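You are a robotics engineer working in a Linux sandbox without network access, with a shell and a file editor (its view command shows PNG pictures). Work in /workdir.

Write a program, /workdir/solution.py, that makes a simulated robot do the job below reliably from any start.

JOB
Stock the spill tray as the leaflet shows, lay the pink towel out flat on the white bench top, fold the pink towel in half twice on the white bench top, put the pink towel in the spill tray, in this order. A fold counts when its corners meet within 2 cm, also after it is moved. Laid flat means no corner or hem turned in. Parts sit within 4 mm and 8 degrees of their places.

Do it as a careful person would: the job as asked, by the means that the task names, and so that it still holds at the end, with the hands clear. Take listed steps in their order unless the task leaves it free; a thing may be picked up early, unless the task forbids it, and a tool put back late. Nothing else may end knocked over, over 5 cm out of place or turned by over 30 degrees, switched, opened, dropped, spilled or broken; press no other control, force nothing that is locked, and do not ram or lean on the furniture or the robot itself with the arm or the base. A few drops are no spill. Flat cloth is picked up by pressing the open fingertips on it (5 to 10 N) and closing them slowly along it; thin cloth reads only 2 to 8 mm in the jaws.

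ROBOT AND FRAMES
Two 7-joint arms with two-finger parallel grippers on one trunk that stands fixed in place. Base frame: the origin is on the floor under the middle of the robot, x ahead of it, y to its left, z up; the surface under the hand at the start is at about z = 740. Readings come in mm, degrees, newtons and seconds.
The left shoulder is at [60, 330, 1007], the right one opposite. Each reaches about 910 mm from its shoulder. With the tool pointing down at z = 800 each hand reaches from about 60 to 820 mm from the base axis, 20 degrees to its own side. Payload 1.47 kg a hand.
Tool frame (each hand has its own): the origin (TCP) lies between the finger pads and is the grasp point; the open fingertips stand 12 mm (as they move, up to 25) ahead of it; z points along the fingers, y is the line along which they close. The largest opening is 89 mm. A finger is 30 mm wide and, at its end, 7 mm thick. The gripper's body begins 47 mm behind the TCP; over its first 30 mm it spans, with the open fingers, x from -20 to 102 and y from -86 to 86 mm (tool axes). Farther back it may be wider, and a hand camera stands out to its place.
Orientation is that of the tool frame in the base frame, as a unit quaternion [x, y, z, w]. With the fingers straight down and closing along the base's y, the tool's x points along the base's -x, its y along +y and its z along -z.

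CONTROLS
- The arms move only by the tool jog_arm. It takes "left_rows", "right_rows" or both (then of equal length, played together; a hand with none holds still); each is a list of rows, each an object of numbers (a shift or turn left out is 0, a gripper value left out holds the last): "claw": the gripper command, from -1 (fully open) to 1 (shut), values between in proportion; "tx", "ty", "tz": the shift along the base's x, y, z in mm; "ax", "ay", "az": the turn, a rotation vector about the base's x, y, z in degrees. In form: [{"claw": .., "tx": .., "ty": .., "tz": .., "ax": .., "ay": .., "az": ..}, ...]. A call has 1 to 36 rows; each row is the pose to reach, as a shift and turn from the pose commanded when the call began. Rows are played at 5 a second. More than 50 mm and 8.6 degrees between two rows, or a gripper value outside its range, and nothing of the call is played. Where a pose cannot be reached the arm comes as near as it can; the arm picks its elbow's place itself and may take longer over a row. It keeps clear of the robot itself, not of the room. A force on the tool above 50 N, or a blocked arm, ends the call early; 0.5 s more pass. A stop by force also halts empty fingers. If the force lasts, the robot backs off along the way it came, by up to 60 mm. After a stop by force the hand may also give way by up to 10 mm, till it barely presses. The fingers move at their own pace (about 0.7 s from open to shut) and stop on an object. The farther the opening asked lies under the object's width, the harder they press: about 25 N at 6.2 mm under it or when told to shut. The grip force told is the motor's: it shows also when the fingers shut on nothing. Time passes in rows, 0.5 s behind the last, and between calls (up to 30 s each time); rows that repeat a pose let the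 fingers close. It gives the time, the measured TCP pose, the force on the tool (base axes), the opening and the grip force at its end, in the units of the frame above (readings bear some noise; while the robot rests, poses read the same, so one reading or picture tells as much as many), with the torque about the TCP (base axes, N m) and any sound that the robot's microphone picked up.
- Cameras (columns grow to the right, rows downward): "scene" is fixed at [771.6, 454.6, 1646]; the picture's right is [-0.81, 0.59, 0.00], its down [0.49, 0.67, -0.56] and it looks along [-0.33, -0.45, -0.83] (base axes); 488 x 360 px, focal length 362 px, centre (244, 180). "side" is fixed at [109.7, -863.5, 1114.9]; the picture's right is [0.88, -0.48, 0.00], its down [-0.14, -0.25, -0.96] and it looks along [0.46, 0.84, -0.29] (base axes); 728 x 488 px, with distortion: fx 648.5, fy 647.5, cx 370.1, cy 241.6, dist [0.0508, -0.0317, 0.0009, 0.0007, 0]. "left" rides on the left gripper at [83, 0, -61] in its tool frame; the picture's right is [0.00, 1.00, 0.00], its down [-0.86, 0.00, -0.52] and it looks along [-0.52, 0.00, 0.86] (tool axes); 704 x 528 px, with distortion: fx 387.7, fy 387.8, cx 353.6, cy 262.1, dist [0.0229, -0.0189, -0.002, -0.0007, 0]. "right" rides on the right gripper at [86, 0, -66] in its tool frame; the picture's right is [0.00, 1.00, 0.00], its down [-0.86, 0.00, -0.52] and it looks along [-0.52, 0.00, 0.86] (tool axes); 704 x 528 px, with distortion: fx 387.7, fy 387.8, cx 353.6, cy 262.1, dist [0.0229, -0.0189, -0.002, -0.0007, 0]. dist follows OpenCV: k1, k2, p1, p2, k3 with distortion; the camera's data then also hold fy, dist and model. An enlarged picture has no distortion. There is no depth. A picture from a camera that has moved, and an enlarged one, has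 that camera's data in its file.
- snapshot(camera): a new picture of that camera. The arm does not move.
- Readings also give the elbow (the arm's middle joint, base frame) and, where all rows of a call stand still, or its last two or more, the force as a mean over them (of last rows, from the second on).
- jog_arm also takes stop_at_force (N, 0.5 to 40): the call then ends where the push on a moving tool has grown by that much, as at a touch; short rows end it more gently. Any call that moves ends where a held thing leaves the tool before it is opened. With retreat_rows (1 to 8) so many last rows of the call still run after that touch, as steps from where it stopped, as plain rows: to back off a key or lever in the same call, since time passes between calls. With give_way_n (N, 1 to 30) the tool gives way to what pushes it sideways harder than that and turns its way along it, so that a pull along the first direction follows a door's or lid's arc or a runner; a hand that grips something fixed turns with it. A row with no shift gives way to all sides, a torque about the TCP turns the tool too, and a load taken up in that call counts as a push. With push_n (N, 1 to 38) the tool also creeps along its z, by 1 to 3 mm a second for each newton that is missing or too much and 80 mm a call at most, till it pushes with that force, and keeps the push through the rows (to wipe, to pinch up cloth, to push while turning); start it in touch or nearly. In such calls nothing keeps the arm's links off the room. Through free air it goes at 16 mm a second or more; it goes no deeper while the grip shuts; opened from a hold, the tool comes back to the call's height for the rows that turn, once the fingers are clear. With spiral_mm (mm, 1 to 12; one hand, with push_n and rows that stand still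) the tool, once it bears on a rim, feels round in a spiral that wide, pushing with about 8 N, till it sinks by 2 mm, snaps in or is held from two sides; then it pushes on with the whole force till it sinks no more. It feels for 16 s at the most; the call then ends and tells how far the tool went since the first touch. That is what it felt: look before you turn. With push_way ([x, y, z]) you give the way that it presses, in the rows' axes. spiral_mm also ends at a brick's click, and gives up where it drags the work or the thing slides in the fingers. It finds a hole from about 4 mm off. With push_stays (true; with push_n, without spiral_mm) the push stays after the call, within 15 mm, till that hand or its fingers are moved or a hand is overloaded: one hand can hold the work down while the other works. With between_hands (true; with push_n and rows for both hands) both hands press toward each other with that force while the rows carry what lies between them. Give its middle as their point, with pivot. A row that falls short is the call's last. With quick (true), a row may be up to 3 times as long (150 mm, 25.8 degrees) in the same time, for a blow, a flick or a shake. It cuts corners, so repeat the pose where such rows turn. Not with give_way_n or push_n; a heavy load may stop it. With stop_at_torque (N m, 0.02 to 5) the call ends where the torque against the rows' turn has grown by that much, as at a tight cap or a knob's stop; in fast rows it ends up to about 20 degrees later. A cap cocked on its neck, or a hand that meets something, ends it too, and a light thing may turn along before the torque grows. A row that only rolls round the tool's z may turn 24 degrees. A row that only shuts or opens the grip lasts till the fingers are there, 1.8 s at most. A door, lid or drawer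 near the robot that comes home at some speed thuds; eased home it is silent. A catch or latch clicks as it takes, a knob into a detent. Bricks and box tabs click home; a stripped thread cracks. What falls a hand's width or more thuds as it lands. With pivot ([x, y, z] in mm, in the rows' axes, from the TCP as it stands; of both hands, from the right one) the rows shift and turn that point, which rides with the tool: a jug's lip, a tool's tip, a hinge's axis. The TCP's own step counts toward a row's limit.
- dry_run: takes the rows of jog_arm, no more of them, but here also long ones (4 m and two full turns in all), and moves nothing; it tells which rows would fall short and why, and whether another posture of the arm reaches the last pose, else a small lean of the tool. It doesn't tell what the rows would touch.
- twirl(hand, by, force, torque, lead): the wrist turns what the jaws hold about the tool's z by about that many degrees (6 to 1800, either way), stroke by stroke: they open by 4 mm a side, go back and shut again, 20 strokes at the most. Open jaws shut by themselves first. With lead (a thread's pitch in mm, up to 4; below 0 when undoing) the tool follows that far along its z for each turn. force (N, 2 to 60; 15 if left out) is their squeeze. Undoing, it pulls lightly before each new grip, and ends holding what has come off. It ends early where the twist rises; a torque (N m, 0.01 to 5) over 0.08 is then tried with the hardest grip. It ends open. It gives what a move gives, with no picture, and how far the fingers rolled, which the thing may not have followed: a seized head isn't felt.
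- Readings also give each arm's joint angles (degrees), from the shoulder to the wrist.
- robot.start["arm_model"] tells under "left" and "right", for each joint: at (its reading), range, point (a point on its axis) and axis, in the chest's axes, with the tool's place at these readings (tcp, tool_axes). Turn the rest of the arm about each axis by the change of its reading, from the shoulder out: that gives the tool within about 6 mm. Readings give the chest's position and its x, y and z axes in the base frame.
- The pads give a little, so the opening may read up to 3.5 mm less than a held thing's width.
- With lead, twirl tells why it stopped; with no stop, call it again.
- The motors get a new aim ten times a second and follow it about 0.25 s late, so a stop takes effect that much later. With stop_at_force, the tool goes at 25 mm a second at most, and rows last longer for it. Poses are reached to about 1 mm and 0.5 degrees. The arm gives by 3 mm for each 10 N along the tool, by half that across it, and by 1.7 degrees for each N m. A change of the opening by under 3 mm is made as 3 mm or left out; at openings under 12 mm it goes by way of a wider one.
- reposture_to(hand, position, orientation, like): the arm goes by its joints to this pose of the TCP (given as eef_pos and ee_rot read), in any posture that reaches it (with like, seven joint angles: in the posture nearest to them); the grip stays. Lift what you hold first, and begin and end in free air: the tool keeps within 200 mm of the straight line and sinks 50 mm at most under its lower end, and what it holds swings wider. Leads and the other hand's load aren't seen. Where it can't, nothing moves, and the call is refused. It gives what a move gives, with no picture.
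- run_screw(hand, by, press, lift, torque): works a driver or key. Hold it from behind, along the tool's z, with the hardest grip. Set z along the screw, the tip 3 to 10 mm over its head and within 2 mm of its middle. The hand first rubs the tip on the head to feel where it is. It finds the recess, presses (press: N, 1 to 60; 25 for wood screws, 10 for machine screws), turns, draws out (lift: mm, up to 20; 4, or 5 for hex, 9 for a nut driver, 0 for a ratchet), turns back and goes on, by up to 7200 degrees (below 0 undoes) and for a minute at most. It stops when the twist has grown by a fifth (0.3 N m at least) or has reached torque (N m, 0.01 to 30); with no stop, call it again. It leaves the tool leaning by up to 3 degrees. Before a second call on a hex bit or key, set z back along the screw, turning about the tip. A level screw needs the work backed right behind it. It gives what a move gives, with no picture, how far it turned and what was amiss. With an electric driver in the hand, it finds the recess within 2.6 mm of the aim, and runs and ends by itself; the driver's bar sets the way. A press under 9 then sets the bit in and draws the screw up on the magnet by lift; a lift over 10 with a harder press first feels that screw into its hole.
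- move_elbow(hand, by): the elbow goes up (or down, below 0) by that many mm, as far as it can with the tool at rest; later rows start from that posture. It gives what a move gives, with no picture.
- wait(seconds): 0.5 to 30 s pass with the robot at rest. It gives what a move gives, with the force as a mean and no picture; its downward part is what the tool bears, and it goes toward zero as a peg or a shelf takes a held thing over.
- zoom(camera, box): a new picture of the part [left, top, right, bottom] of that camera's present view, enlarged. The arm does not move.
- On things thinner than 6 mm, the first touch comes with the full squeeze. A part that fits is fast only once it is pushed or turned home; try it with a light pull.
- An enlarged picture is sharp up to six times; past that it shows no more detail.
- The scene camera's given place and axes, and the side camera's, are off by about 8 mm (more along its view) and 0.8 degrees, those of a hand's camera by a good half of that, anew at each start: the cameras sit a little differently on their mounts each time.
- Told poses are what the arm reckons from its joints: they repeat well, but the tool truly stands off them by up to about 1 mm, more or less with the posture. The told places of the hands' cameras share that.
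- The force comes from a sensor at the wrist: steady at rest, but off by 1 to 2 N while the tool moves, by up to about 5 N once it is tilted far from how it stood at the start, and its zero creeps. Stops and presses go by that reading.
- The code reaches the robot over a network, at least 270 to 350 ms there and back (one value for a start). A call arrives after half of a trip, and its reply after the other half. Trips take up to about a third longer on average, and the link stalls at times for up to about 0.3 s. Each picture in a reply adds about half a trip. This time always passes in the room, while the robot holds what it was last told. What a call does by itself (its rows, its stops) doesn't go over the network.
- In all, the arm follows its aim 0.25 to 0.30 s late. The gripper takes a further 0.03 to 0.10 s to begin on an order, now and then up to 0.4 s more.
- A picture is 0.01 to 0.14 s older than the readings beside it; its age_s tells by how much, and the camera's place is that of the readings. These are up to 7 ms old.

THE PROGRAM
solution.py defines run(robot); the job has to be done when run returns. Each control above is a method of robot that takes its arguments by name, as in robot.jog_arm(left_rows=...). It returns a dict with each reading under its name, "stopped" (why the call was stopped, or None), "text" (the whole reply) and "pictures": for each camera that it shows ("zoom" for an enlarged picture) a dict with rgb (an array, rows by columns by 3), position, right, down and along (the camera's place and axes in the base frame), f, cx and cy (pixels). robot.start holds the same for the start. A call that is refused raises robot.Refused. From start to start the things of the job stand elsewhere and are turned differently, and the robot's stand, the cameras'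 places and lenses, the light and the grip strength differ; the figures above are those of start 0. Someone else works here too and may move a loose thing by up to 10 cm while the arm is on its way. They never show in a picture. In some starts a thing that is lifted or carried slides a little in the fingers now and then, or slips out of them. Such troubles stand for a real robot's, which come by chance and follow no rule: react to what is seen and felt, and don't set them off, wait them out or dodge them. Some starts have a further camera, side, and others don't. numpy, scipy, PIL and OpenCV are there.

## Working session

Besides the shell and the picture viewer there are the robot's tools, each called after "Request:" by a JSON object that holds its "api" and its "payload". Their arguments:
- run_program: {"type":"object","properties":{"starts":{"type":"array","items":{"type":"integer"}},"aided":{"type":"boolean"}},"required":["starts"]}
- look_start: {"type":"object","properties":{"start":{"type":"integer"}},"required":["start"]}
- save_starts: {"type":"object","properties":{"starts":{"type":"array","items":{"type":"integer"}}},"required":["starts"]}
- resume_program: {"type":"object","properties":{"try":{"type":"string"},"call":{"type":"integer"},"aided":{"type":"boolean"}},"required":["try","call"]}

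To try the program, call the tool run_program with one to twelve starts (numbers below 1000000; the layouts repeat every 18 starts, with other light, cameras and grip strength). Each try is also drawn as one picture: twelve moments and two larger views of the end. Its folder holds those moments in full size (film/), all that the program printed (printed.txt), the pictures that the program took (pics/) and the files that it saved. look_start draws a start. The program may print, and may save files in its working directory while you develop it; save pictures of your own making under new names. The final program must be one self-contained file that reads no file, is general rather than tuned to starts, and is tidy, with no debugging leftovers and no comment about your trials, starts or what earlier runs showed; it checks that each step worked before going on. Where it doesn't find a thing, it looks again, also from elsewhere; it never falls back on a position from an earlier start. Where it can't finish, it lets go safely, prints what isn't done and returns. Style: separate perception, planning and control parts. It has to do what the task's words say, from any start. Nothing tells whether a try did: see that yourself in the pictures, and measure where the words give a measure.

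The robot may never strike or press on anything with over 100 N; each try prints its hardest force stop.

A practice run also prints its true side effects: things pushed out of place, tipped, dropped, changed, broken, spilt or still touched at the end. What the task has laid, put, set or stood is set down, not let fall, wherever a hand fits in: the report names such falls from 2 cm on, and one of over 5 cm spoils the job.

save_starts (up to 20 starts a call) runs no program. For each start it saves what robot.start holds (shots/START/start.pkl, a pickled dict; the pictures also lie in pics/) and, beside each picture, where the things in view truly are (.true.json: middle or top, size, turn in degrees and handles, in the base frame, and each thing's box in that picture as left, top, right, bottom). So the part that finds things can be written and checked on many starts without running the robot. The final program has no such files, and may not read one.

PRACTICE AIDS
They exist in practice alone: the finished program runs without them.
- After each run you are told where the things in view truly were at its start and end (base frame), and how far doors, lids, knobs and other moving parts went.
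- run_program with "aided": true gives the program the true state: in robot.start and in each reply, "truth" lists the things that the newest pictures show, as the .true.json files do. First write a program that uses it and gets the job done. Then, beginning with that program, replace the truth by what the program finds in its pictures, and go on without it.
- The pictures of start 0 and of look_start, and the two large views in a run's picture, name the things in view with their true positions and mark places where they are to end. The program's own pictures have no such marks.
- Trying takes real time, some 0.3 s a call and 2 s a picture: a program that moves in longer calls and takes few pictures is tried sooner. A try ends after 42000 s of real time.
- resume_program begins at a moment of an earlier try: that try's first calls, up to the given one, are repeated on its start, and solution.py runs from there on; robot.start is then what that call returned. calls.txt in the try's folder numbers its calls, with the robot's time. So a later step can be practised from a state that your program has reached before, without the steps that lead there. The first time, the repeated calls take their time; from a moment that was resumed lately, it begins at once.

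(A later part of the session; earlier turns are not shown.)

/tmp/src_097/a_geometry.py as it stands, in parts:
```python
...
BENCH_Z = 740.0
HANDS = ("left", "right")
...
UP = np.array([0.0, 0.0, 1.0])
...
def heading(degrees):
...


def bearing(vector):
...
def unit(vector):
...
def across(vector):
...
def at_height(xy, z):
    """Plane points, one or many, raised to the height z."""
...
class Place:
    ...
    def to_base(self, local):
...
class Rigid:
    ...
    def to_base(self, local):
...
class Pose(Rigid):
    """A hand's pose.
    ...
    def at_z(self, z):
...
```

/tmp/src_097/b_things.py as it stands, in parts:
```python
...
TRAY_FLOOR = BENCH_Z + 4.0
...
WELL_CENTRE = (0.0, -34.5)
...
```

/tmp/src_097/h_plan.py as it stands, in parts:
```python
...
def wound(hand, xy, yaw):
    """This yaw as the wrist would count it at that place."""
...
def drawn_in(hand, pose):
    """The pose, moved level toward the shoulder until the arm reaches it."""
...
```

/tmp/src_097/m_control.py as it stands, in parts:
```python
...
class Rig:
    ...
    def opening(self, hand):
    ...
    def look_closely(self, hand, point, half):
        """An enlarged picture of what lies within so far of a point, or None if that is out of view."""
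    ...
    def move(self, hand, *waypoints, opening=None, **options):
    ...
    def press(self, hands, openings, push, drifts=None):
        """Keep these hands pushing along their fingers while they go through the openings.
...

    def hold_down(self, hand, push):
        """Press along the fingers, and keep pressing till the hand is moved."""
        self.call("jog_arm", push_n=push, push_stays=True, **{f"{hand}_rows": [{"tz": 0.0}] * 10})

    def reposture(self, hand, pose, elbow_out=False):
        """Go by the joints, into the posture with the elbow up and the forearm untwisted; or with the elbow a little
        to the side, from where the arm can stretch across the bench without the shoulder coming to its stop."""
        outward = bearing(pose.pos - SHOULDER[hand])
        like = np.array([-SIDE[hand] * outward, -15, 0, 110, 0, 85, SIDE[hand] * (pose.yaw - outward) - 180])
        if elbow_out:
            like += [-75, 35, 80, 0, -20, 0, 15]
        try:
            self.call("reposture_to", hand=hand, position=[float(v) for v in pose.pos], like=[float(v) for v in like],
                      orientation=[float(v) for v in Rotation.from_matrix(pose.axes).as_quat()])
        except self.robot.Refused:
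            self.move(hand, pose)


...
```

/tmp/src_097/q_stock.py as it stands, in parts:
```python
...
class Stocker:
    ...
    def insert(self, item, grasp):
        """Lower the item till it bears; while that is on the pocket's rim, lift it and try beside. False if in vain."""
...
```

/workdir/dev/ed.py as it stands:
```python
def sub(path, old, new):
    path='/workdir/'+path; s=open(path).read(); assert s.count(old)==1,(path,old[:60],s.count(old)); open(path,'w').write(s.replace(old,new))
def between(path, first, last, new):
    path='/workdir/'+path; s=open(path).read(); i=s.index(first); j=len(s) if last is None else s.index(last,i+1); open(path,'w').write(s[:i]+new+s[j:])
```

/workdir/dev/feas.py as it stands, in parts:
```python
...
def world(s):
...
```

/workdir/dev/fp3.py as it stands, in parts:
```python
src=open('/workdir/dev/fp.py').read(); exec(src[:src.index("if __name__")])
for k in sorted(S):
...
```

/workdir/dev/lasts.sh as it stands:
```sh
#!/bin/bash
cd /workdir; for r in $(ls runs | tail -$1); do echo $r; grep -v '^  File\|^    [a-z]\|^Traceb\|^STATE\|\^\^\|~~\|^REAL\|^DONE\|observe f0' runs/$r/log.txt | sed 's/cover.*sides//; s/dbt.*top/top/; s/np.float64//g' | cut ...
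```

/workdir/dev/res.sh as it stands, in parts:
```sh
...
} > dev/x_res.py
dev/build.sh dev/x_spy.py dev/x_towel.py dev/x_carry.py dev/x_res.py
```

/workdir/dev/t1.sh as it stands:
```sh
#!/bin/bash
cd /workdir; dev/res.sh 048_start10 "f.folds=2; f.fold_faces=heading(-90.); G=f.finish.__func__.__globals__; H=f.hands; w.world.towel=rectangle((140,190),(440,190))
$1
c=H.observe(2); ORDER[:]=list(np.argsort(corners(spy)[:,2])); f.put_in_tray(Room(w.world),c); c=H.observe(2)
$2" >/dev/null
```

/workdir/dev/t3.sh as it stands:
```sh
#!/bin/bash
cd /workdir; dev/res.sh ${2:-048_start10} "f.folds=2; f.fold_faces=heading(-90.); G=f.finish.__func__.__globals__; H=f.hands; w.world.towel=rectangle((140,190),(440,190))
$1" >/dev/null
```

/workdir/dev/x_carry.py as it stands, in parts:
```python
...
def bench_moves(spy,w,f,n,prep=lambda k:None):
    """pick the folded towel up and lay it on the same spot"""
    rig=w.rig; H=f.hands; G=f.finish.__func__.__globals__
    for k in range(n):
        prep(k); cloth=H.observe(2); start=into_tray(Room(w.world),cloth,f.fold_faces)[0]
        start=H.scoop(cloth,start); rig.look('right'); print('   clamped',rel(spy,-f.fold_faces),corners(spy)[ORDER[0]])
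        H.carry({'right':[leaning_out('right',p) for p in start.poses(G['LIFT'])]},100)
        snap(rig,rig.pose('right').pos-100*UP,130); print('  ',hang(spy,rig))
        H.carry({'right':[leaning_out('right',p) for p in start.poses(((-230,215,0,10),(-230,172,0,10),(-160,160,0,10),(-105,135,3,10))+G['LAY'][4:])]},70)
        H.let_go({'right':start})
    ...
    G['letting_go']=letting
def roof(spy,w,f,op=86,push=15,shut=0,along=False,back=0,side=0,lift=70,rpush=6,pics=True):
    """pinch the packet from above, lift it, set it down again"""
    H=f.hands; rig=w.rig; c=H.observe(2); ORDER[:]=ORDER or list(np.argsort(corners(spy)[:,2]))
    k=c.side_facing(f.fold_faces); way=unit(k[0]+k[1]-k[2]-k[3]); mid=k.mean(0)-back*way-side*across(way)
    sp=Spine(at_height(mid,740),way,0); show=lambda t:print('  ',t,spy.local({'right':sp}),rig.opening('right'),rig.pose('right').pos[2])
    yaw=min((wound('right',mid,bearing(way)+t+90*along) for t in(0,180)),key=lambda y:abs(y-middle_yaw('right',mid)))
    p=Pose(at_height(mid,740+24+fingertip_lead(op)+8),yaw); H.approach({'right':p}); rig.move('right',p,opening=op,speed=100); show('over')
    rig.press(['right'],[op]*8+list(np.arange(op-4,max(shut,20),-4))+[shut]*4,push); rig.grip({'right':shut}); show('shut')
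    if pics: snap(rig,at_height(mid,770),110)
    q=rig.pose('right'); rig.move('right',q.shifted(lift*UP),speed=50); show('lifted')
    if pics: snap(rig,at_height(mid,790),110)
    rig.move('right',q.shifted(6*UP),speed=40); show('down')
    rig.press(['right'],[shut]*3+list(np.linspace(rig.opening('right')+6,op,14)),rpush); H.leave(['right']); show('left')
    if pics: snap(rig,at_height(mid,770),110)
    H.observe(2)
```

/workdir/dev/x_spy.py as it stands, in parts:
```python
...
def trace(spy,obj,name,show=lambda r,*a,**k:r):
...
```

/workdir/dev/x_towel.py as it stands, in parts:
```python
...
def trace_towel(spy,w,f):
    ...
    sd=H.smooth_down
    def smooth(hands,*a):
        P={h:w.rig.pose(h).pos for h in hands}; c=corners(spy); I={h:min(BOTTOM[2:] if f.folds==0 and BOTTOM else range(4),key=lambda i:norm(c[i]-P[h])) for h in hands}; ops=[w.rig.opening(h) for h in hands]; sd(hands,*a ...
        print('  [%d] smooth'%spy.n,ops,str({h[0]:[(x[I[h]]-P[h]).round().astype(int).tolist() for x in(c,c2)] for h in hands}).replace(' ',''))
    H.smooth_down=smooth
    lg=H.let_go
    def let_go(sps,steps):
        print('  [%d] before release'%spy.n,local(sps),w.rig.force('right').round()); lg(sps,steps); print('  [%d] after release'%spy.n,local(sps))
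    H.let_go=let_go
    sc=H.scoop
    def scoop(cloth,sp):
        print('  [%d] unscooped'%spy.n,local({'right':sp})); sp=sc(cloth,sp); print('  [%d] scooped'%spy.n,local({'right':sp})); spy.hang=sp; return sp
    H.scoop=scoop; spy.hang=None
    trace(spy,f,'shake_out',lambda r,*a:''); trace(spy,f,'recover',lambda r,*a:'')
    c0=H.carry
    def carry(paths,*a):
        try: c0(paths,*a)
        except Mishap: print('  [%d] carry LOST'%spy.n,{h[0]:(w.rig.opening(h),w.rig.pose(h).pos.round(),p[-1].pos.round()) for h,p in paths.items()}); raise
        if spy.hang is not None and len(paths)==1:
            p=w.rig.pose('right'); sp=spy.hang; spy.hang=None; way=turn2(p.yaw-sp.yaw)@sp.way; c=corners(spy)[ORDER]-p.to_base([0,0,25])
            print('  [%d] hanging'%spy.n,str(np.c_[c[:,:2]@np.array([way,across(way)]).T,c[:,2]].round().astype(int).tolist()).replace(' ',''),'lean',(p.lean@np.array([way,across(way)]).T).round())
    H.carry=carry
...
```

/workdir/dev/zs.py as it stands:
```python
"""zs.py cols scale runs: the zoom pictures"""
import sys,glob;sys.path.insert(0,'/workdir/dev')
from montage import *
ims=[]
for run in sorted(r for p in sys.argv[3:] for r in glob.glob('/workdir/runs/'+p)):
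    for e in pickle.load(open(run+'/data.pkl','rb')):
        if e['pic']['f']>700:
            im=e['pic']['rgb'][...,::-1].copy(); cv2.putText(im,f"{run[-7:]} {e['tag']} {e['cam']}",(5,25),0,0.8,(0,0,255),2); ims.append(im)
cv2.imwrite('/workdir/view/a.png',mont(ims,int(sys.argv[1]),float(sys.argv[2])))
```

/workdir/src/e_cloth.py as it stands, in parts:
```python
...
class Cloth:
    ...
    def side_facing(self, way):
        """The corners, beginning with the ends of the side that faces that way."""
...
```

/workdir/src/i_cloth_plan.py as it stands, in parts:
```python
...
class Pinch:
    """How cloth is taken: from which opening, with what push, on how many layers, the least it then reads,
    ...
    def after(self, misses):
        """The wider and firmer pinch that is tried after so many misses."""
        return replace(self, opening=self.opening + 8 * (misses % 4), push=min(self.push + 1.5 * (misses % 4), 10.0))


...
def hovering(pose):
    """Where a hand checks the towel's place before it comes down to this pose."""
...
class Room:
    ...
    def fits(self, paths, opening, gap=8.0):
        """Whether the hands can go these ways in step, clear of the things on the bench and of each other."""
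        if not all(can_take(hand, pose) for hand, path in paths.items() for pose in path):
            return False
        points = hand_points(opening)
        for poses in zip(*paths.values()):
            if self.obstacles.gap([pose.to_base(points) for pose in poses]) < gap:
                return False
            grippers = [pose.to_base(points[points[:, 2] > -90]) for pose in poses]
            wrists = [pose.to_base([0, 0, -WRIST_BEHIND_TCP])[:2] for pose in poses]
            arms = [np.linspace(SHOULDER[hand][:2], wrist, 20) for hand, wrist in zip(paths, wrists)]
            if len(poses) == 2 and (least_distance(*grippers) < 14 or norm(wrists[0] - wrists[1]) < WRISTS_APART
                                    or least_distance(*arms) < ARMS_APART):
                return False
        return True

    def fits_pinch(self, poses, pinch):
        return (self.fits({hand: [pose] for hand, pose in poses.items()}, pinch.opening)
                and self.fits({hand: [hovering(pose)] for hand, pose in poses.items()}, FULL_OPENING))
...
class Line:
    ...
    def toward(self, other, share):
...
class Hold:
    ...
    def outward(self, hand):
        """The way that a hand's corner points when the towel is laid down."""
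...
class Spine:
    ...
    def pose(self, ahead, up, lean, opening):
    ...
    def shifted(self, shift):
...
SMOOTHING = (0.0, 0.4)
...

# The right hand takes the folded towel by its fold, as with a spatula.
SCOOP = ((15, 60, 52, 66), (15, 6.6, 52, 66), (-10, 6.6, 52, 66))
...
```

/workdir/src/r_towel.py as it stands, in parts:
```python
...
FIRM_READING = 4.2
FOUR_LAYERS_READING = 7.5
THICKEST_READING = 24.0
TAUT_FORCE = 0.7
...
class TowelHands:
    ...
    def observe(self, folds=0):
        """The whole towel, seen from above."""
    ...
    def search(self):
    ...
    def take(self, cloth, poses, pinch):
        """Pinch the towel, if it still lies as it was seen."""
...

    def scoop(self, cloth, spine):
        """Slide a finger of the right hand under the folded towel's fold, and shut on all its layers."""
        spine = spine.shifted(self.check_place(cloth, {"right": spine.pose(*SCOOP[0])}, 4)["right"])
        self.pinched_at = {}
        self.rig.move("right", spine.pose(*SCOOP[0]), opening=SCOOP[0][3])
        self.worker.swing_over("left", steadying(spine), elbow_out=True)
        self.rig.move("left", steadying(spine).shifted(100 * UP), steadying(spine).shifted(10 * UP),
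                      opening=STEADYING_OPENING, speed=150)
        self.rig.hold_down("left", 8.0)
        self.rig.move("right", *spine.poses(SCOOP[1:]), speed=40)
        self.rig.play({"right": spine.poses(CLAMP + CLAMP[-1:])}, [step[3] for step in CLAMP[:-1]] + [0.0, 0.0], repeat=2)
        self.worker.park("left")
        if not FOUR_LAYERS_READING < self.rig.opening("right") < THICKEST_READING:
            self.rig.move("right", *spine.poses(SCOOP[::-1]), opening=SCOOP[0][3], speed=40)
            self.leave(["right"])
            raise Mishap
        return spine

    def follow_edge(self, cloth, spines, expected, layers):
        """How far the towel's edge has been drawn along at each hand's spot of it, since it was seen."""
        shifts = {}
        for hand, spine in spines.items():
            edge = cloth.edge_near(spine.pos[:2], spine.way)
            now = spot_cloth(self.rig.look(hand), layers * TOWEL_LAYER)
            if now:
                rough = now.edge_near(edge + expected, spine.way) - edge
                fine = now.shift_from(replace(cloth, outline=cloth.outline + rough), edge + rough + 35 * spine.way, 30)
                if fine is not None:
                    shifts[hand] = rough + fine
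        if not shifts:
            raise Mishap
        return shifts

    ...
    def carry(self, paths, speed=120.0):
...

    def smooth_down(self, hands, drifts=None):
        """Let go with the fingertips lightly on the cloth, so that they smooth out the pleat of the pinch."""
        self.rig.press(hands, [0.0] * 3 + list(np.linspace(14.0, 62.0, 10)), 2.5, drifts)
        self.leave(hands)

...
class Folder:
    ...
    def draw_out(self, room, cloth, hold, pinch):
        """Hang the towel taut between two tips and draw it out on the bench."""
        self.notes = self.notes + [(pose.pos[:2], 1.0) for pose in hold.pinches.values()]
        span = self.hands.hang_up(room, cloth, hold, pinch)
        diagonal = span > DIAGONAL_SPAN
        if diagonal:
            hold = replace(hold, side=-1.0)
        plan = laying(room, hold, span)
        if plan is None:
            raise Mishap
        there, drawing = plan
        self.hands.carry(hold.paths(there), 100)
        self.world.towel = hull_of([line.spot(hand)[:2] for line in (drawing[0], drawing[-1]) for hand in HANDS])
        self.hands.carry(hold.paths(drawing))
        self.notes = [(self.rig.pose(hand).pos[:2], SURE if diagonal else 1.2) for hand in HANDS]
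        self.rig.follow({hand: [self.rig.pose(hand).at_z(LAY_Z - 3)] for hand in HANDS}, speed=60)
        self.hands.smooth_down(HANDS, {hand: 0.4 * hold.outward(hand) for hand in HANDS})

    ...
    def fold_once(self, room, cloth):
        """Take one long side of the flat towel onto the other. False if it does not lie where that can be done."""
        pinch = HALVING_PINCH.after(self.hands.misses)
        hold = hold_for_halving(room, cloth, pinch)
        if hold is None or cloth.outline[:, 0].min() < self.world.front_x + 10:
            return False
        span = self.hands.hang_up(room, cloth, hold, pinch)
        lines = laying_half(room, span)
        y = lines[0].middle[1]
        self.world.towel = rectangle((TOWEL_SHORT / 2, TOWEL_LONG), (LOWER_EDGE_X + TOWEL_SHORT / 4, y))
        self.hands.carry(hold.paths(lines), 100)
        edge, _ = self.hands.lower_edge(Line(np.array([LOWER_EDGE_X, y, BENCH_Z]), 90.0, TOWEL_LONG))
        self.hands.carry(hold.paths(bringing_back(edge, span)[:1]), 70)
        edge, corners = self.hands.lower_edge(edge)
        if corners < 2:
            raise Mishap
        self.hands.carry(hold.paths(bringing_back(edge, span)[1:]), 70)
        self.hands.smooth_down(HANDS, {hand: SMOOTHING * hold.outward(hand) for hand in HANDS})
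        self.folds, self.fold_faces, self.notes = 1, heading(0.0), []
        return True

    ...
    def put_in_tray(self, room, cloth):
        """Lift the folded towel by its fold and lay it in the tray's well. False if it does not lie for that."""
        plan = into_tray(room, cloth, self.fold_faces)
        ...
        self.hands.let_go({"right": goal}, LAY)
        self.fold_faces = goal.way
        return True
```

```bash
cd /workdir && dev/lasts.sh 1; python dev/zs.py 3 0.7 $(ls runs | tail -1)
```

```text
102_start10
  [2 t885] observe f2  [183 137 183 134] mis [ 4  8 10] top 772  REL [[2, 1], [3, -4], [-10, -2]] z[0, 6, 16, 25] max 13
   over [[-88,-73,0],[-90,-74,6],[-91,-69,16],[-78,-73,26]] 85.6 786.2
  [7] press {'r': (22.0, (777.5), (14.02))}
   shut [[-86,-52,0],[-87,-53,6],[-88,-50,11],[-76,-52,19]] 22.0 777.5
   lifted [[-83,-20,9],[-86,-27,22],[-90,-33,36],[-75,-42,40]] 19.6 834.5
   down [[-87,-44,0],[-90,-47,5],[-92,-45,11],[-78,-50,17]] 19.6 787.7
  [13] press {'r': (86.0, (770.1), (2.54))}
   left [[-94,-63,0],[-97,-66,5],[-98,-64,11],[-86,-71,19]] 86.0 879.6
  [19 t930] observe f2  [169 133 163 126] mis [19 14 11] top 782  REL [[3, 3], [4, 1], [-9, 6]] z[0, 5, 11, 19] max 13
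```

View /workdir/view/a.png

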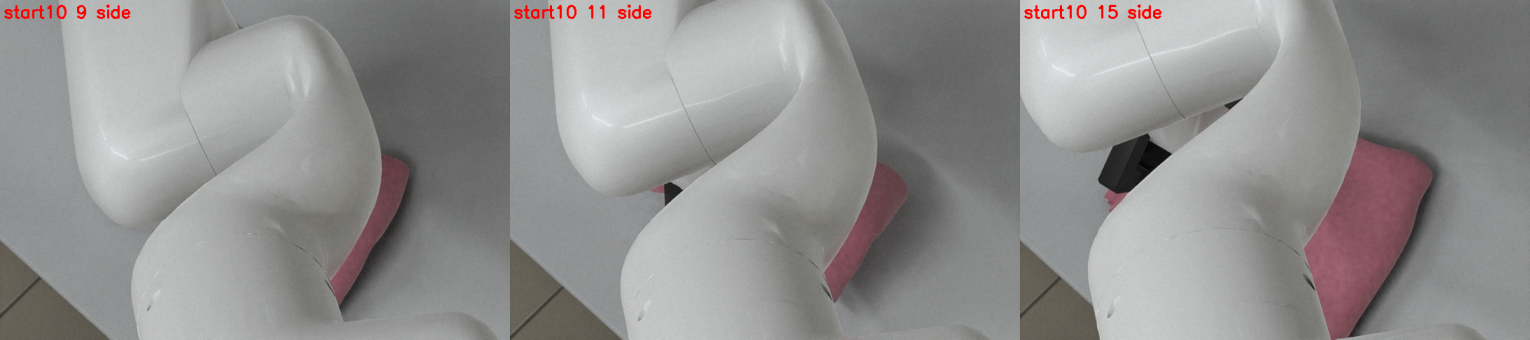

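```bash
cd /workdir && sed -i "s/snap(rig,at_height(mid,770),110)/snap(rig,at_height(mid,770),110,('scene',))/; s/snap(rig,at_height(mid,790),110)/snap(rig,at_height(mid,730+lift),110,('scene',))/" dev/x_carry.py; dev/t3.sh "roof(spy,w,f,lift=170,back=15,side=5,rpush=10); roof(spy,w,f,lift=170,along=True,rpush=10)"
```

```text
(no output)
```

Request:
{"api": "resume_program", "payload": {"try": "098_start10", "call": 385, "aided": true}}

```text
start 10: the program ran to its end; ended at 983 s after 39 calls; force stops 0; side effects: none; picture: runs/103_start10/film.png
truly, at the start (base frame, mm): spill tray middle [552.0, -402.0, 756.0], turned 26.0 degrees; disinfectant bottle middle [763.0, 202.0, 796.0], turned -31.0 degrees; absorbent shaker middle [660.0, 171.0, 785.0], turned 12.0 degrees; glove pack middle [433.0, 369.0, 782.0], turned -27.0 degrees; waste bag roll middle [824.0, 286.0, 787.0], turned -118.0 degrees; wipe pack middle [688.0, 39.0, 777.0], turned -21.0 degrees; pink towel middle [449.0, -66.0, 760.0], its own corners [[476.0, -41.0, 743.0], [507.0, -177.0, 743.0], [361.0, -170.0, 743.0], [433.0, -14.0, 794.0]], 32% lying open; white bench top top [678.0, -130.0, 740.0], turned -90.0 degrees; spill tray top [566.0, -433.0, 744.0], turned 26.0 degrees
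truly, at the end (base frame, mm): spill tray middle [552.0, -402.0, 756.0], turned 26.0 degrees; disinfectant bottle middle [423.0, -354.0, 800.0], turned -64.0 degrees; absorbent shaker middle [472.0, -332.0, 789.0], turned -24.0 degrees; glove pack middle [517.0, -309.0, 786.0], turned -154.0 degrees; waste bag roll middle [554.0, -291.0, 791.0], turned -152.0 degrees; wipe pack middle [596.0, -272.0, 781.0], turned -65.0 degrees; pink towel middle [447.0, 193.0, 759.0], its own corners [[405.0, 220.0, 743.0], [370.0, 260.0, 753.0], [374.0, 270.0, 748.0], [379.0, 270.0, 743.0]], 21% lying open; white bench top top [678.0, -130.0, 740.0], turned -90.0 degrees; spill tray top [566.0, -433.0, 744.0], turned 26.0 degrees
```

```bash
cd /workdir && dev/lasts.sh 1; python dev/zs.py 3 0.8 $(ls runs | tail -1)
```

```text
103_start10
  [2 t885] observe f2  [184 137 182 133] mis [ 5  9 10] top 772  REL [[2, 1], [3, -4], [-10, -2]] z[0, 6, 16, 25] max 13
   over [[-73,-68,0],[-75,-69,6],[-75,-64,16],[-63,-68,25]] 85.6 785.9
  [7] press {'r': (19.2, (776.3), (14.26))}
   shut [[-74,-45,0],[-73,-45,6],[-73,-42,12],[-61,-47,18]] 19.2 776.3
   lifted [[-74,-19,121],[-74,-28,134],[-73,-34,144],[-60,-46,149]] 18.0 934.3
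   down [[-73,-32,0],[-66,-50,13],[-68,-48,20],[-54,-51,25]] 18.0 785.4
  [13] press {'r': (87.2, (764.0), (4.53))}
   left [[-75,-32,0],[-76,-58,0],[-78,-58,9],[-67,-64,15]] 86.0 872.3
  [19 t932] observe f2  [163 135 168 113] mis [25 18  0] top 789  REL [[-3, 26], [-1, 26], [-12, 31]] z[0, 0, 9, 15] max 33
  [21 t934] observe f2  [177 134 168 100] mis [38 12  2] top 789  REL [[-3, 26], [-1, 26], [-12, 31]] z[0, 0, 9, 15] max 33
   over [[-85,-33,0],[-90,-60,0],[-92,-61,11],[-81,-69,19]] 86.0 784.8
  [26] press {'r': (27.2, (780.3), (13.83))}
   shut [[-58,-30,0],[-70,-55,1],[-72,-54,16],[-66,-57,22]] 27.2 780.3
   lifted [[-10,-44,107],[-24,-64,116],[-34,-65,124],[-50,-68,149]] 25.6 937.5
   down [[-28,-37,-1],[-59,-61,0],[-64,-60,4],[-61,-63,11]] 25.6 790.3
  [32] press {'r': (86.0, (766.7), (4.27))}
   left [[-29,-39,0],[-83,-56,0],[-84,-61,5],[-74,-67,10]] 85.2 873.3
  [38 t982] observe f2  [151 136 146 130] mis [36 17  7] top 789  REL [[50, 26], [50, 31], [40, 35]] z[0, 0, 5, 10] max 58
```

View /workdir/view/a.png

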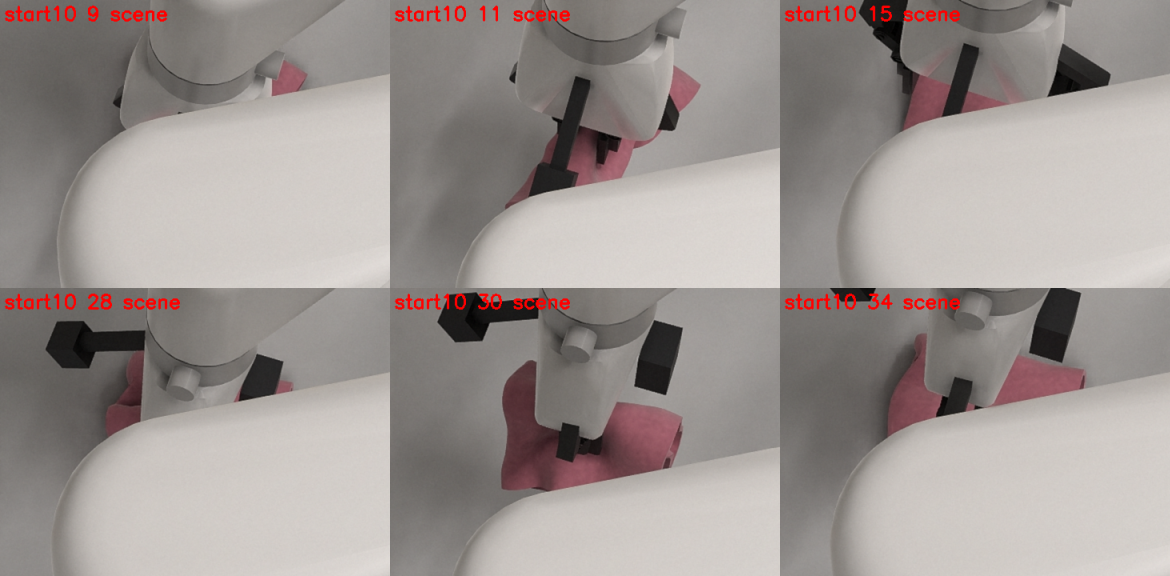

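```bash
cd /workdir && cat > /tmp/e.py <<'EOF'
import sys; sys.path.insert(0,'/workdir/dev')
from ed import *
P='dev/x_carry.py'
sub(P,'rpush=6,pics=True)','rpush=6,pics=False,wipe=(20,45),back_wipe=0)')
sub(P,"    rig.move('right',q.shifted(6*UP),speed=40); show('down')","""    v=wipe[0]*way+wipe[1]*across(way); b=back_wipe*unit(v)
    rig.move('right',q.shifted(at_height(-v,70)),speed=80); rig.move('right',q.shifted(at_height(-v,56)),q.shifted(at_height(b,22)),q.shifted(8*UP),speed=40); show('down')""")
sub(P,"    H.observe(2)\n","    c=H.observe(2); rig.look_closely('left',at_height(c.middle,750),115)\n")
EOF
python /tmp/e.py; dev/t3.sh "for k in range(3): roof(spy,w,f,lift=120,side=-6,rpush=8)"
```

```text
(no output)
```

Request:
{"api": "resume_program", "payload": {"try": "098_start10", "call": 385, "aided": true}}

```text
start 10: the program ran to its end; ended at 1041 s after 57 calls; force stops 0; side effects: none; picture: runs/104_start10/film.png
truly, at the start (base frame, mm): spill tray middle [552.0, -402.0, 756.0], turned 26.0 degrees; disinfectant bottle middle [763.0, 202.0, 796.0], turned -31.0 degrees; absorbent shaker middle [660.0, 171.0, 785.0], turned 12.0 degrees; glove pack middle [433.0, 369.0, 782.0], turned -27.0 degrees; waste bag roll middle [824.0, 286.0, 787.0], turned -118.0 degrees; wipe pack middle [688.0, 39.0, 777.0], turned -21.0 degrees; pink towel middle [449.0, -66.0, 760.0], its own corners [[476.0, -41.0, 743.0], [507.0, -177.0, 743.0], [361.0, -170.0, 743.0], [433.0, -14.0, 794.0]], 32% lying open; white bench top top [678.0, -130.0, 740.0], turned -90.0 degrees; spill tray top [566.0, -433.0, 744.0], turned 26.0 degrees
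truly, at the end (base frame, mm): spill tray middle [552.0, -402.0, 756.0], turned 26.0 degrees; disinfectant bottle middle [423.0, -354.0, 800.0], turned -64.0 degrees; absorbent shaker middle [472.0, -332.0, 789.0], turned -24.0 degrees; glove pack middle [517.0, -309.0, 786.0], turned -154.0 degrees; waste bag roll middle [554.0, -291.0, 791.0], turned -152.0 degrees; wipe pack middle [596.0, -272.0, 781.0], turned -65.0 degrees; pink towel middle [463.0, 205.0, 757.0], its own corners [[392.0, 287.0, 743.0], [390.0, 274.0, 764.0], [395.0, 290.0, 755.0], [393.0, 287.0, 749.0]], 23% lying open; white bench top top [678.0, -130.0, 740.0], turned -90.0 degrees; spill tray top [566.0, -433.0, 744.0], turned 26.0 degrees
```

```bash
cd /workdir && dev/lasts.sh 1 | grep -v "press\|over"; python dev/zs.py 3 0.7 $(ls runs | tail -1)
```

```text
104_start10
  [2 t885] observe f2  [184 137 182 133] mis [ 5  9 10] top 772  REL [[2, 1], [3, -4], [-10, -2]] z[0, 6, 16, 25] max 13
   shut [[-86,-63,0],[-87,-61,6],[-87,-59,12],[-71,-65,21]] 22.0 776.7
   lifted [[-91,-19,57],[-89,-34,72],[-89,-43,82],[-72,-54,85]] 20.0 883.8
   down [[-96,-47,0],[-92,-49,5],[-94,-47,11],[-80,-54,18]] 20.0 786.3
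   left [[-98,-72,0],[-95,-74,7],[-97,-71,13],[-84,-77,23]] 85.6 871.7
  [17 t935] observe f2  [181 135 164 132] mis [18 10 14] top 777  REL [[-3, 2], [-1, -1], [-15, 3]] z[0, 7, 13, 23] max 15
  [21 t939] observe f2  [170 134 164 145] mis [18 14 16] top 777  REL [[-3, 2], [-1, -1], [-15, 3]] z[0, 7, 13, 23] max 15
   shut [[-93,-51,0],[-90,-52,6],[-91,-50,12],[-75,-54,19]] 22.0 776.0
   lifted [[-89,-23,59],[-87,-34,74],[-89,-40,86],[-72,-53,95]] 21.6 882.6
   down [[-92,-48,0],[-91,-47,6],[-93,-46,11],[-75,-55,16]] 21.6 784.7
   left [[-98,-68,0],[-97,-67,6],[-98,-64,12],[-82,-73,19]] 85.6 874.2
  [36 t987] observe f2  [179 130 156 116] mis [26 15  8] top 789  REL [[-1, -1], [1, -3], [-16, 3]] z[0, 6, 12, 19] max 18
  [40 t990] observe f2  [181 129 157 114] mis [25 13  7] top 789  REL [[-1, -1], [1, -3], [-16, 3]] z[0, 6, 12, 19] max 18
   shut [[-85,-36,0],[-85,-36,6],[-86,-34,11],[-69,-41,20]] 44.0 763.9
   lifted [[-80,-19,47],[-81,-31,64],[-84,-38,74],[-68,-49,80]] 21.2 869.0
   down [[-86,-40,0],[-86,-39,6],[-88,-38,11],[-73,-44,19]] 21.2 777.1
   left [[-92,-55,0],[-91,-54,6],[-94,-51,12],[-79,-58,21]] 85.6 868.5
  [55 t1039] observe f2  [180 132 167 121] mis [17 12 10] top 782  REL [[0, -1], [3, -3], [-13, 2]] z[0, 6, 12, 21] max 16
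```

View /workdir/view/a.png

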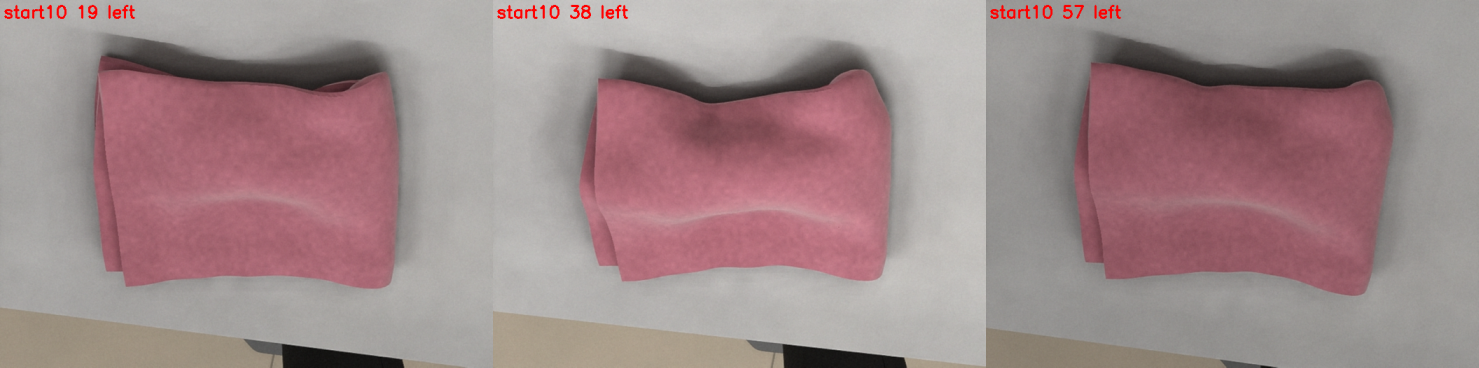

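```bash
cd /workdir && cp -r src /tmp/src_104 && cat > /tmp/e.py <<'EOF'
import sys; sys.path.insert(0,'/workdir/dev')
from ed import *
P='src/i_cloth_plan.py'
s=open('/workdir/'+P).read(); i=s.index('# The right hand takes the folded towel by its fold')
open('/workdir/'+P,'w').write(s[:i]+'''# The right hand pleats all four layers along their middle, so that the folded towel hangs level like a roof.
PLEAT_PINCH = Pinch(86.0, 14.0, 4, 15.0)
CARRY_Z = 990.0
# As it comes down it is moved away from its loose corners, which sweeps them outward. The steps go toward its
# second fold, toward its first fold, and up.
SET_DOWN = ((-14, -34, 90), (-14, -34, 56), (8, 14, 22), (3, 4, 8))


def swinging(start, goal):
    """The right hand's way across, high enough for the hanging towel to clear what stands in the tray."""
    return [drawn_in("right", start.toward(goal, share).at_z(CARRY_Z)) for share in np.linspace(0, 1, 9)]


def into_tray(room, cloth, facing):
    """The right hand's pose on the folded towel, its way down into the well, and the way that the second fold
    then faces; or None."""
    tray, corners = room.world.tray, cloth.side_facing(facing)
    way, middle = unit(corners[0] + corners[1] - corners[2] - corners[3]), corners.mean(0)
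    well = at_height(tray.to_base(WELL_CENTRE), PLEAT_PINCH.z + TRAY_FLOOR - BENCH_Z)
    options = []
    for turn, end in itertools.product((0, 180), repeat=2):
        start = Pose(at_height(middle, PLEAT_PINCH.z), wound("right", middle, bearing(way) + turn))
        onward = heading(tray.yaw + end)
        goal = Pose(well, wound("right", well, bearing(onward) + turn))
        down = [goal.shifted(at_height(ahead * onward + aside * across(onward), up)) for ahead, aside, up in SET_DOWN]
        if room.fits_pinch({"right": start}, PLEAT_PINCH) and room.fits({"right": down}, PLEAT_PINCH.opening, gap=3.0):
            options.append((abs(goal.yaw - start.yaw) + end, start, down, onward))
    return min(options, key=lambda option: option[0])[1:] if options else None
''')
sub(P,"return replace(self, opening=self.opening + 8 * (misses % 4), push=min(self.push + 1.5 * (misses % 4), 10.0))","return replace(self, opening=self.opening + 8 * (misses % 4), push=min(self.push + 1.5 * (misses % 4), 10.0))")
P='src/r_towel.py'
between(P,'    def scoop(','    def follow_edge(','')
between(P,'        """Lift the folded towel by its fold','        return True\n\n\n' if False else '        self.fold_faces = goal.way','''        """Lift the folded towel and set it down in the tray's well. False if it does not lie for that."""
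        plan = into_tray(room, cloth, self.fold_faces)
        if plan is None:
            return False
        start, down, faces = plan
        self.hands.take(cloth, {"right": start}, PLEAT_PINCH)
        self.hands.carry({"right": [drawn_in("right", self.rig.pose("right").shifted(90 * UP))]}, 50)
        self.hands.pinched_at = {}
        self.hands.carry({"right": swinging(start, down[0]) + down[:1]}, 100)
        self.world.towel = self.world.well
        self.hands.carry({"right": down[1:]}, 40)
        self.hands.smooth_down(["right"], PLEAT_PINCH.opening, 8.0)
''')
sub(P,'self.fold_faces = goal.way','self.fold_faces = faces')
sub(P,'FOUR_LAYERS_READING = 7.5\nTHICKEST_READING = 24.0','THICKEST_READING = 32.0')
sub(P,'''    def smooth_down(self, hands, drifts=None):''','''    def smooth_down(self, hands, opening=62.0, push=2.5, drifts=None):''')
sub(P,'''        self.rig.press(hands, [0.0] * 3 + list(np.linspace(14.0, 62.0, 10)), 2.5, drifts)''','''        loose = max(self.rig.opening(hand) for hand in hands) + 9
        self.rig.press(hands, [0.0] * 3 + list(np.linspace(loose, opening, 11)), push, drifts)''')
sub(P,'smooth_down(HANDS, {hand: 0.4','smooth_down(HANDS, drifts={hand: 0.4')
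sub(P,'smooth_down(HANDS, {hand: SMOOTHING','smooth_down(HANDS, drifts={hand: SMOOTHING')
between('src/m_control.py','    def hold_down(','    def reposture(','')
P='dev/x_towel.py'
between(P,'    sc=H.scoop','    trace(spy,f,\'shake_out\'','    spy.hang=None\n')
sub(P,'def smooth(hands,*a):','def smooth(hands,*a,**k):'); sub(P,'sd(hands,*a);','sd(hands,*a,**k);')
EOF
python /tmp/e.py; grep -n "hold_down" src/*.py; dev/t1.sh "" "rig.look_closely('right',at_height(c.middle,750),130)"; cat > /tmp/q.py <<'EOF'
import re,sys,glob
import numpy as np
print('st ang strip | reads | drawn l r | L1 seen, before, after | L3 before, after | L4 before, after | d')
for run in sorted(glob.glob('/workdir/runs/'+sys.argv[1])):
    for part in open(run+'/log.txt').read().split('] observe f1')[1:]:
        part=part[:1500]
        if 'after release' not in part: continue
        g=lambda k:np.array(eval(re.search(k+r"(\[\[.*?\]\])",part)[1]))
        fe=g(r"follow_edge .*?'"); b=g('before release '); a=g('after release '); s=lambda v:'%d,%d'%tuple(v[:2])
        sd=re.search(r'observe f2.*?sides \[(.*?)\]',part)[1].split()
        print(run[-2:],re.search(r'ang (\S+)',part)[1],s(g('REL ')[0]),'|',re.search(r"take \{'left': '.@(\d+)', 'right': '.@(\d+)'",part)[2],'/'.join(re.search(r"\{'l': (\S+), 'r': (\S+)\}",part).groups()),'|',re.sub(r"[\[\]' ]|\.0",'',re.search(r"follow_edge \(\{(.*?)\}",part)[1]),'|',s(fe[0]),s(b[0]),s(a[0]),'|',s(b[2]),s(a[2]),'|',s(b[3]),s(a[3]),'|',int(sd[0])-int(sd[2]))
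EOF
python /tmp/q.py '101_*'
```

```text
st ang strip | reads | drawn l r | L1 seen, before, after | L3 before, after | L4 before, after | d
62 -5 10,14 | 20 9.9/10.4 | l:-18,-157,r:-20,-153 | 35,19 35,20 35,20 | -19,21 25,21 | -26,14 13,12 | -5
63 -5 11,16 | 21 10.8/8.9 | l:-26,-152,r:-28,-147 | 32,15 32,16 31,16 | -20,27 17,29 | -27,18 9,20 | 3
64 -6 13,15 | 20 8.8/7.7 | l:-16,-160,r:-19,-161 | 35,23 35,26 35,26 | -22,26 30,29 | -28,13 22,15 | -6
64 3 20,16 | 19 10.1/7.3 | l:8,-114,r:10,-114 | 31,25 34,21 35,20 | -22,26 37,21 | -26,8 35,9 | 3
64 -7 13,18 | 22 9.1/8.0 | l:-29,-177,r:-31,-176 | 29,25 29,26 28,26 | -23,31 27,34 | -27,15 21,27 | 1
66 2 15,15 | 20 10.9/8.1 | l:-8,-164,r:-9,-163 | 28,20 27,22 28,22 | -20,25 24,28 | -27,16 15,17 | 4
66 6 15,11 | 20 9.5/8.7 | l:5,-106,r:8,-106 | 29,28 28,26 28,26 | -19,24 33,22 | -48,6 21,15 | 18
66 4 11,13 | 14 9.5/9.2 | l:9,-105,r:10,-104 | 31,22 31,21 31,21 | -19,17 57,15 | -26,3 45,4 | 13
66 5 9,14 | 15 9.2/7.6 | l:7,-103,r:5,-101 | 26,27 24,26 26,26 | -22,20 38,15 | -26,10 26,9 | 18
66 3 19,14 | 20 8.1/8.1 | l:7,-132,r:12,-132 | 26,28 26,26 26,26 | -22,24 43,26 | -27,9 42,9 | -6
67 -7 15,16 | 21 8.4/8.4 | l:-18,-161,r:-16,-161 | 26,27 26,28 26,28 | -23,30 32,27 | -26,15 14,16 | -7
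67 -2 9,14 | 19 10.4/8.1 | l:-22,-145,r:-17,-143 | 24,30 23,29 23,29 | -19,18 26,26 | -28,13 17,23 | -5
67 0 18,18 | 21 8.1/8.1 | l:-15,-166,r:-17,-164 | 27,17 27,18 27,18 | -21,29 33,28 | -28,12 12,18 | 19
68 0 15,11 | 21 9.3/7.5 | l:-7,-138,r:-6,-138 | 25,23 24,22 24,21 | -18,27 34,29 | -27,14 24,18 | 4
68 3 14,14 | 22 10.4/10.7 | l:8,-162,r:6,-162 | 36,12 36,13 36,13 | -31,30 28,26 | -28,13 10,21 | 9
68 -4 12,14 | 22 8.4/7.2 | l:-16,-166,r:-13,-167 | 30,24 30,23 30,25 | -18,27 35,27 | -28,15 27,23 | -6
68 -2 16,14 | 20 10.7/7.2 | l:-24,-137,r:-24,-138 | 27,29 23,29 23,29 | -19,21 22,31 | -29,9 17,16 | 1
69 -5 -21,17 | 6 8.1/8.7 | l:2,-155,r:2,-155 | 31,20 29,17 30,19 | -22,10 33,24 | -31,27 27,30 | -4
70 7 23,12 | 20 8.0/9.6 | l:21,-112,r:21,-109 | 21,31 21,31 21,31 | -22,26 45,25 | -44,3 42,7 | -4
70 -3 14,13 | 20 8.8/10.4 | l:-18,-148,r:-19,-146 | 27,29 27,30 26,30 | -22,26 31,26 | -29,12 16,10 | 15
70 5 8,12 | 15 9.1/8.3 | l:6,-97,r:5,-97 | 30,22 30,22 32,20 | -22,15 55,13 | -24,8 37,12 | 17
70 -5 12,16 | 21 10.4/8.0 | l:-26,-163,r:-29,-162 | 29,24 26,26 27,26 | -19,24 24,26 | -28,16 15,13 | -8
71 4 14,15 | 22 10.8/8.0 | l:4,-89,r:-1,-87 | 27,32 27,34 27,34 | -20,26 29,26 | -27,13 18,17 | 8
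71 -1 10,17 | 21 11.2/8.4 | l:-21,-160,r:-22,-159 | 25,20 25,21 25,21 | -20,25 22,31 | -27,15 8,22 | -1
```

Request:
{"api": "resume_program", "payload": {"try": "098_start10", "call": 385, "aided": true}}

```text
start 10: the program ran to its end; ended at 909 s after 10 calls; force stops 0; side effects: spill towel is still touched; picture: runs/105_start10/film.png
truly, at the start (base frame, mm): spill tray middle [552.0, -402.0, 756.0], turned 26.0 degrees; disinfectant bottle middle [763.0, 202.0, 796.0], turned -31.0 degrees; absorbent shaker middle [660.0, 171.0, 785.0], turned 12.0 degrees; glove pack middle [433.0, 369.0, 782.0], turned -27.0 degrees; waste bag roll middle [824.0, 286.0, 787.0], turned -118.0 degrees; wipe pack middle [688.0, 39.0, 777.0], turned -21.0 degrees; pink towel middle [449.0, -66.0, 760.0], its own corners [[476.0, -41.0, 743.0], [507.0, -177.0, 743.0], [361.0, -170.0, 743.0], [433.0, -14.0, 794.0]], 32% lying open; white bench top top [678.0, -130.0, 740.0], turned -90.0 degrees; spill tray top [566.0, -433.0, 744.0], turned 26.0 degrees
truly, at the end (base frame, mm): spill tray middle [552.0, -402.0, 756.0], turned 26.0 degrees; disinfectant bottle middle [423.0, -354.0, 800.0], turned -64.0 degrees; absorbent shaker middle [472.0, -332.0, 789.0], turned -24.0 degrees; glove pack middle [517.0, -309.0, 786.0], turned -154.0 degrees; waste bag roll middle [554.0, -291.0, 791.0], turned -152.0 degrees; wipe pack middle [596.0, -272.0, 781.0], turned -65.0 degrees; pink towel middle [446.0, 193.0, 826.0], its own corners [[400.0, 268.0, 788.0], [384.0, 251.0, 813.0], [390.0, 267.0, 809.0], [394.0, 269.0, 804.0]], 14% lying open; white bench top top [678.0, -130.0, 740.0], turned -90.0 degrees; spill tray top [566.0,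 -433.0, 744.0], turned 26.0 degrees
```

```bash
cd /workdir && dev/lasts.sh 1; python dev/zs.py 3 0.7 $(ls runs | tail -1)
```

```text
105_start10
  [2 t885] observe f2  [184 137 182 133] mis [ 5  9 10] top 772  REL [[2, 1], [3, -4], [-10, -2]] z[0, 6, 16, 25] max 13
  [8] press {'r': (22.4, (778.3), (11.91))}
  [9] take {'right': '1@104'} {'r': 22.4}
  [10] carry LOST {'r': (20.0, array([448., 192., 857.]), array([451., 196., 868.]))}
<run_path>.MishapTraceback (most recent call last):
  File "/workdir/dev/zs.py", line 9, in <module>
    cv2.imwrite('/workdir/view/a.png',mont(ims,int(sys.argv[1]),float(sys.argv[2])))
                                      ~~~~^^^^^^^^^^^^^^^^^^^^^^^^^^^^^^^^^^^^^^^^^
  File "/workdir/dev/montage.py", line 4, in mont
    h=max(i.shape[0] for i in ims);w=max(i.shape[1] for i in ims)
ValueError: max() iterable argument is empty
```

View /workdir/view/a.png

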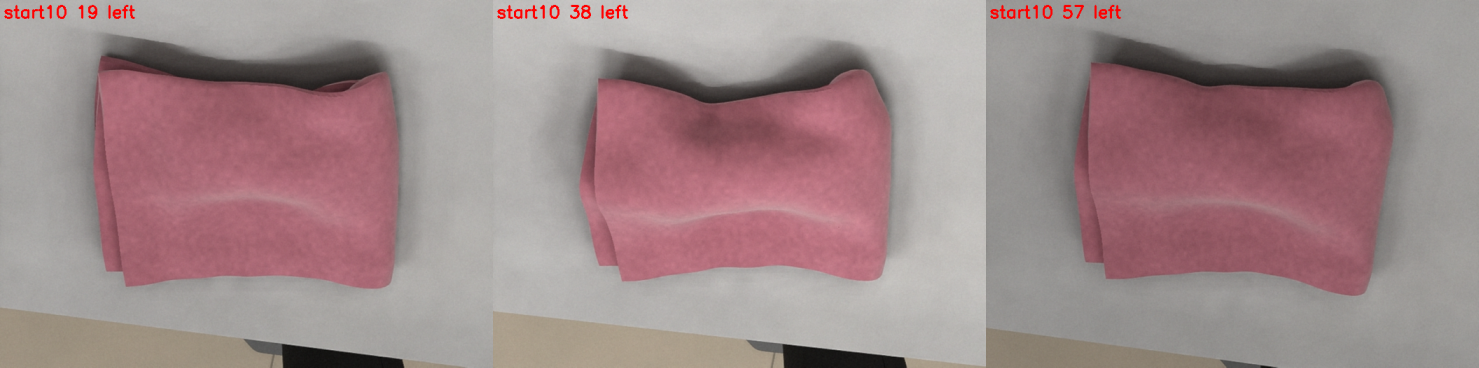

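```bash
cd /workdir && python - <<'EOF'
import sys; sys.path.insert(0,'/workdir/dev')
from ed import *
sub('src/r_towel.py','''self.hands.carry({"right": [drawn_in("right", self.rig.pose("right").shifted(90 * UP))]}, 50)''','''self.rig.move("right", hovering(start), speed=50)''')
EOF
cat > /tmp/q2.py <<'EOF'
import re,sys,glob,pickle
import numpy as np
R=[]
for run in sorted(glob.glob('/workdir/runs/'+sys.argv[1])):
    D=None
    for part in open(run+'/log.txt').read().split('] observe f1')[1:]:
        part=part[:1500]
        if 'after release' not in part: continue
        D=D or {d['tag']:d for d in pickle.load(open(run+'/data.pkl','rb'))}
        g=lambda k:np.array(eval(re.search(k+r"(\[\[.*?\]\])",part)[1]))
        fe=g(r"follow_edge .*?'"); a=g('after release '); n=re.search(r'\[(\d+) t\d+\] follow_edge',part)[1]
        d=D[n]; c=np.array([t for t in d['truth'] if t['name']=='pink towel'][0]['own_corners']); L1=c[np.argmin(c[:,2])]
        ang=int(re.search(r'ang (\S+)',part)[1]); way=np.array([-np.sin(np.radians(ang)),np.cos(np.radians(ang))])
        dist=(L1[:2]-d['reading']['right_eef_pos'][:2])@way
        R.append((run[-2:],n,ang,round(dist),a[2,0],a[3,0],d['reading']['left_opening'],d['reading']['right_opening'],int(L1[1])))
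for r in sorted(R,key=lambda r:r[3]): print(*r)
EOF
python /tmp/q2.py '101_*'; dev/t1.sh "" "rig.look_closely('right',at_height(c.middle,750),130)"
```

```text
69 541 -5 149 33 27 8.1 8.4 258
66 1063 3 151 43 42 7.3 6.4 268
68 1046 -2 151 22 17 9.9 5.5 269
70 297 7 151 45 42 7.7 8.3 268
66 907 5 153 38 26 8.1 6.4 269
68 317 0 154 34 24 8.1 6.7 269
64 1003 -7 156 27 21 8.0 7.3 264
66 580 6 156 33 21 8.4 7.6 272
66 739 4 156 57 45 8.7 8.4 270
67 305 -7 156 32 14 7.3 7.3 270
70 791 5 156 55 37 7.7 6.7 270
71 600 4 156 29 18 9.9 7.1 269
71 925 -1 156 22 8 10.4 6.9 264
64 816 3 157 37 35 8.0 6.6 272
67 572 -2 157 26 17 10.1 6.7 272
67 703 0 157 33 12 7.3 7.3 261
70 1036 -5 159 24 15 9.9 6.7 266
68 854 -4 160 35 27 7.2 6.4 247
66 368 2 161 24 15 10.4 7.3 265
64 475 -6 162 30 22 8.0 6.6 271
70 493 -3 162 31 16 7.7 9.9 272
63 450 -5 163 17 9 10.5 7.6 269
68 619 3 164 28 10 9.9 10.7 275
62 525 -5 166 25 13 8.1 8.4 274
```

Request:
{"api": "resume_program", "payload": {"try": "098_start10", "call": 385, "aided": true}}

```text
start 10: the program ran to its end; ended at 949 s after 20 calls; force stops 0; side effects: none; picture: runs/106_start10/film.png
truly, at the start (base frame, mm): spill tray middle [552.0, -402.0, 756.0], turned 26.0 degrees; disinfectant bottle middle [763.0, 202.0, 796.0], turned -31.0 degrees; absorbent shaker middle [660.0, 171.0, 785.0], turned 12.0 degrees; glove pack middle [433.0, 369.0, 782.0], turned -27.0 degrees; waste bag roll middle [824.0, 286.0, 787.0], turned -118.0 degrees; wipe pack middle [688.0, 39.0, 777.0], turned -21.0 degrees; pink towel middle [449.0, -66.0, 760.0], its own corners [[476.0, -41.0, 743.0], [507.0, -177.0, 743.0], [361.0, -170.0, 743.0], [433.0, -14.0, 794.0]], 32% lying open; white bench top top [678.0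, -130.0, 740.0], turned -90.0 degrees; spill tray top [566.0, -433.0, 744.0], turned 26.0 degrees
truly, at the end (base frame, mm): spill tray middle [552.0, -402.0, 756.0], turned 26.0 degrees; disinfectant bottle middle [423.0, -354.0, 800.0], turned -64.0 degrees; absorbent shaker middle [472.0, -332.0, 789.0], turned -24.0 degrees; glove pack middle [517.0, -309.0, 786.0], turned -154.0 degrees; waste bag roll middle [554.0, -291.0, 791.0], turned -152.0 degrees; wipe pack middle [596.0, -272.0, 781.0], turned -65.0 degrees; pink towel middle [567.0, -430.0, 766.0], its own corners [[506.0, -495.0, 747.0], [528.0, -520.0, 761.0], [516.0, -516.0, 754.0], [516.0, -499.0, 747.0]], 19% lying open; white bench top top [678.0, -130.0, 740.0], turned -90.0 degrees; spill tray top [566.0, -433.0, 744.0], turned 26.0 degrees; leaflet middle [870.0, -298.0, 873.0], turned -95.0 degrees
```

```bash
cd /workdir && dev/lasts.sh 1; python dev/zs.py 1 0.7 $(ls runs | tail -1)
```

```text
106_start10
  [2 t885] observe f2  [183 137 182 133] mis [ 5  9 11] top 772  REL [[2, 1], [3, -4], [-10, -2]] z[0, 6, 16, 25] max 13
  [8] press {'r': (22.4, (778.0), (11.73))}
  [9] take {'right': '1@104'} {'r': 22.4}
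  [14] press {'r': (86.4, (764.1), (3.1))}
  [15] smooth [19.6] {'r':[[-26,-84,-31],[-40,-93,-32]]}
  [18 t946] observe f2  [159  85 167 116] mis [53 19  8] top 797  REL [[-7, 8], [0, 23], [-9, 32]] z[0, 0, 7, 14] max 33 well -24 [2. 5.]
```

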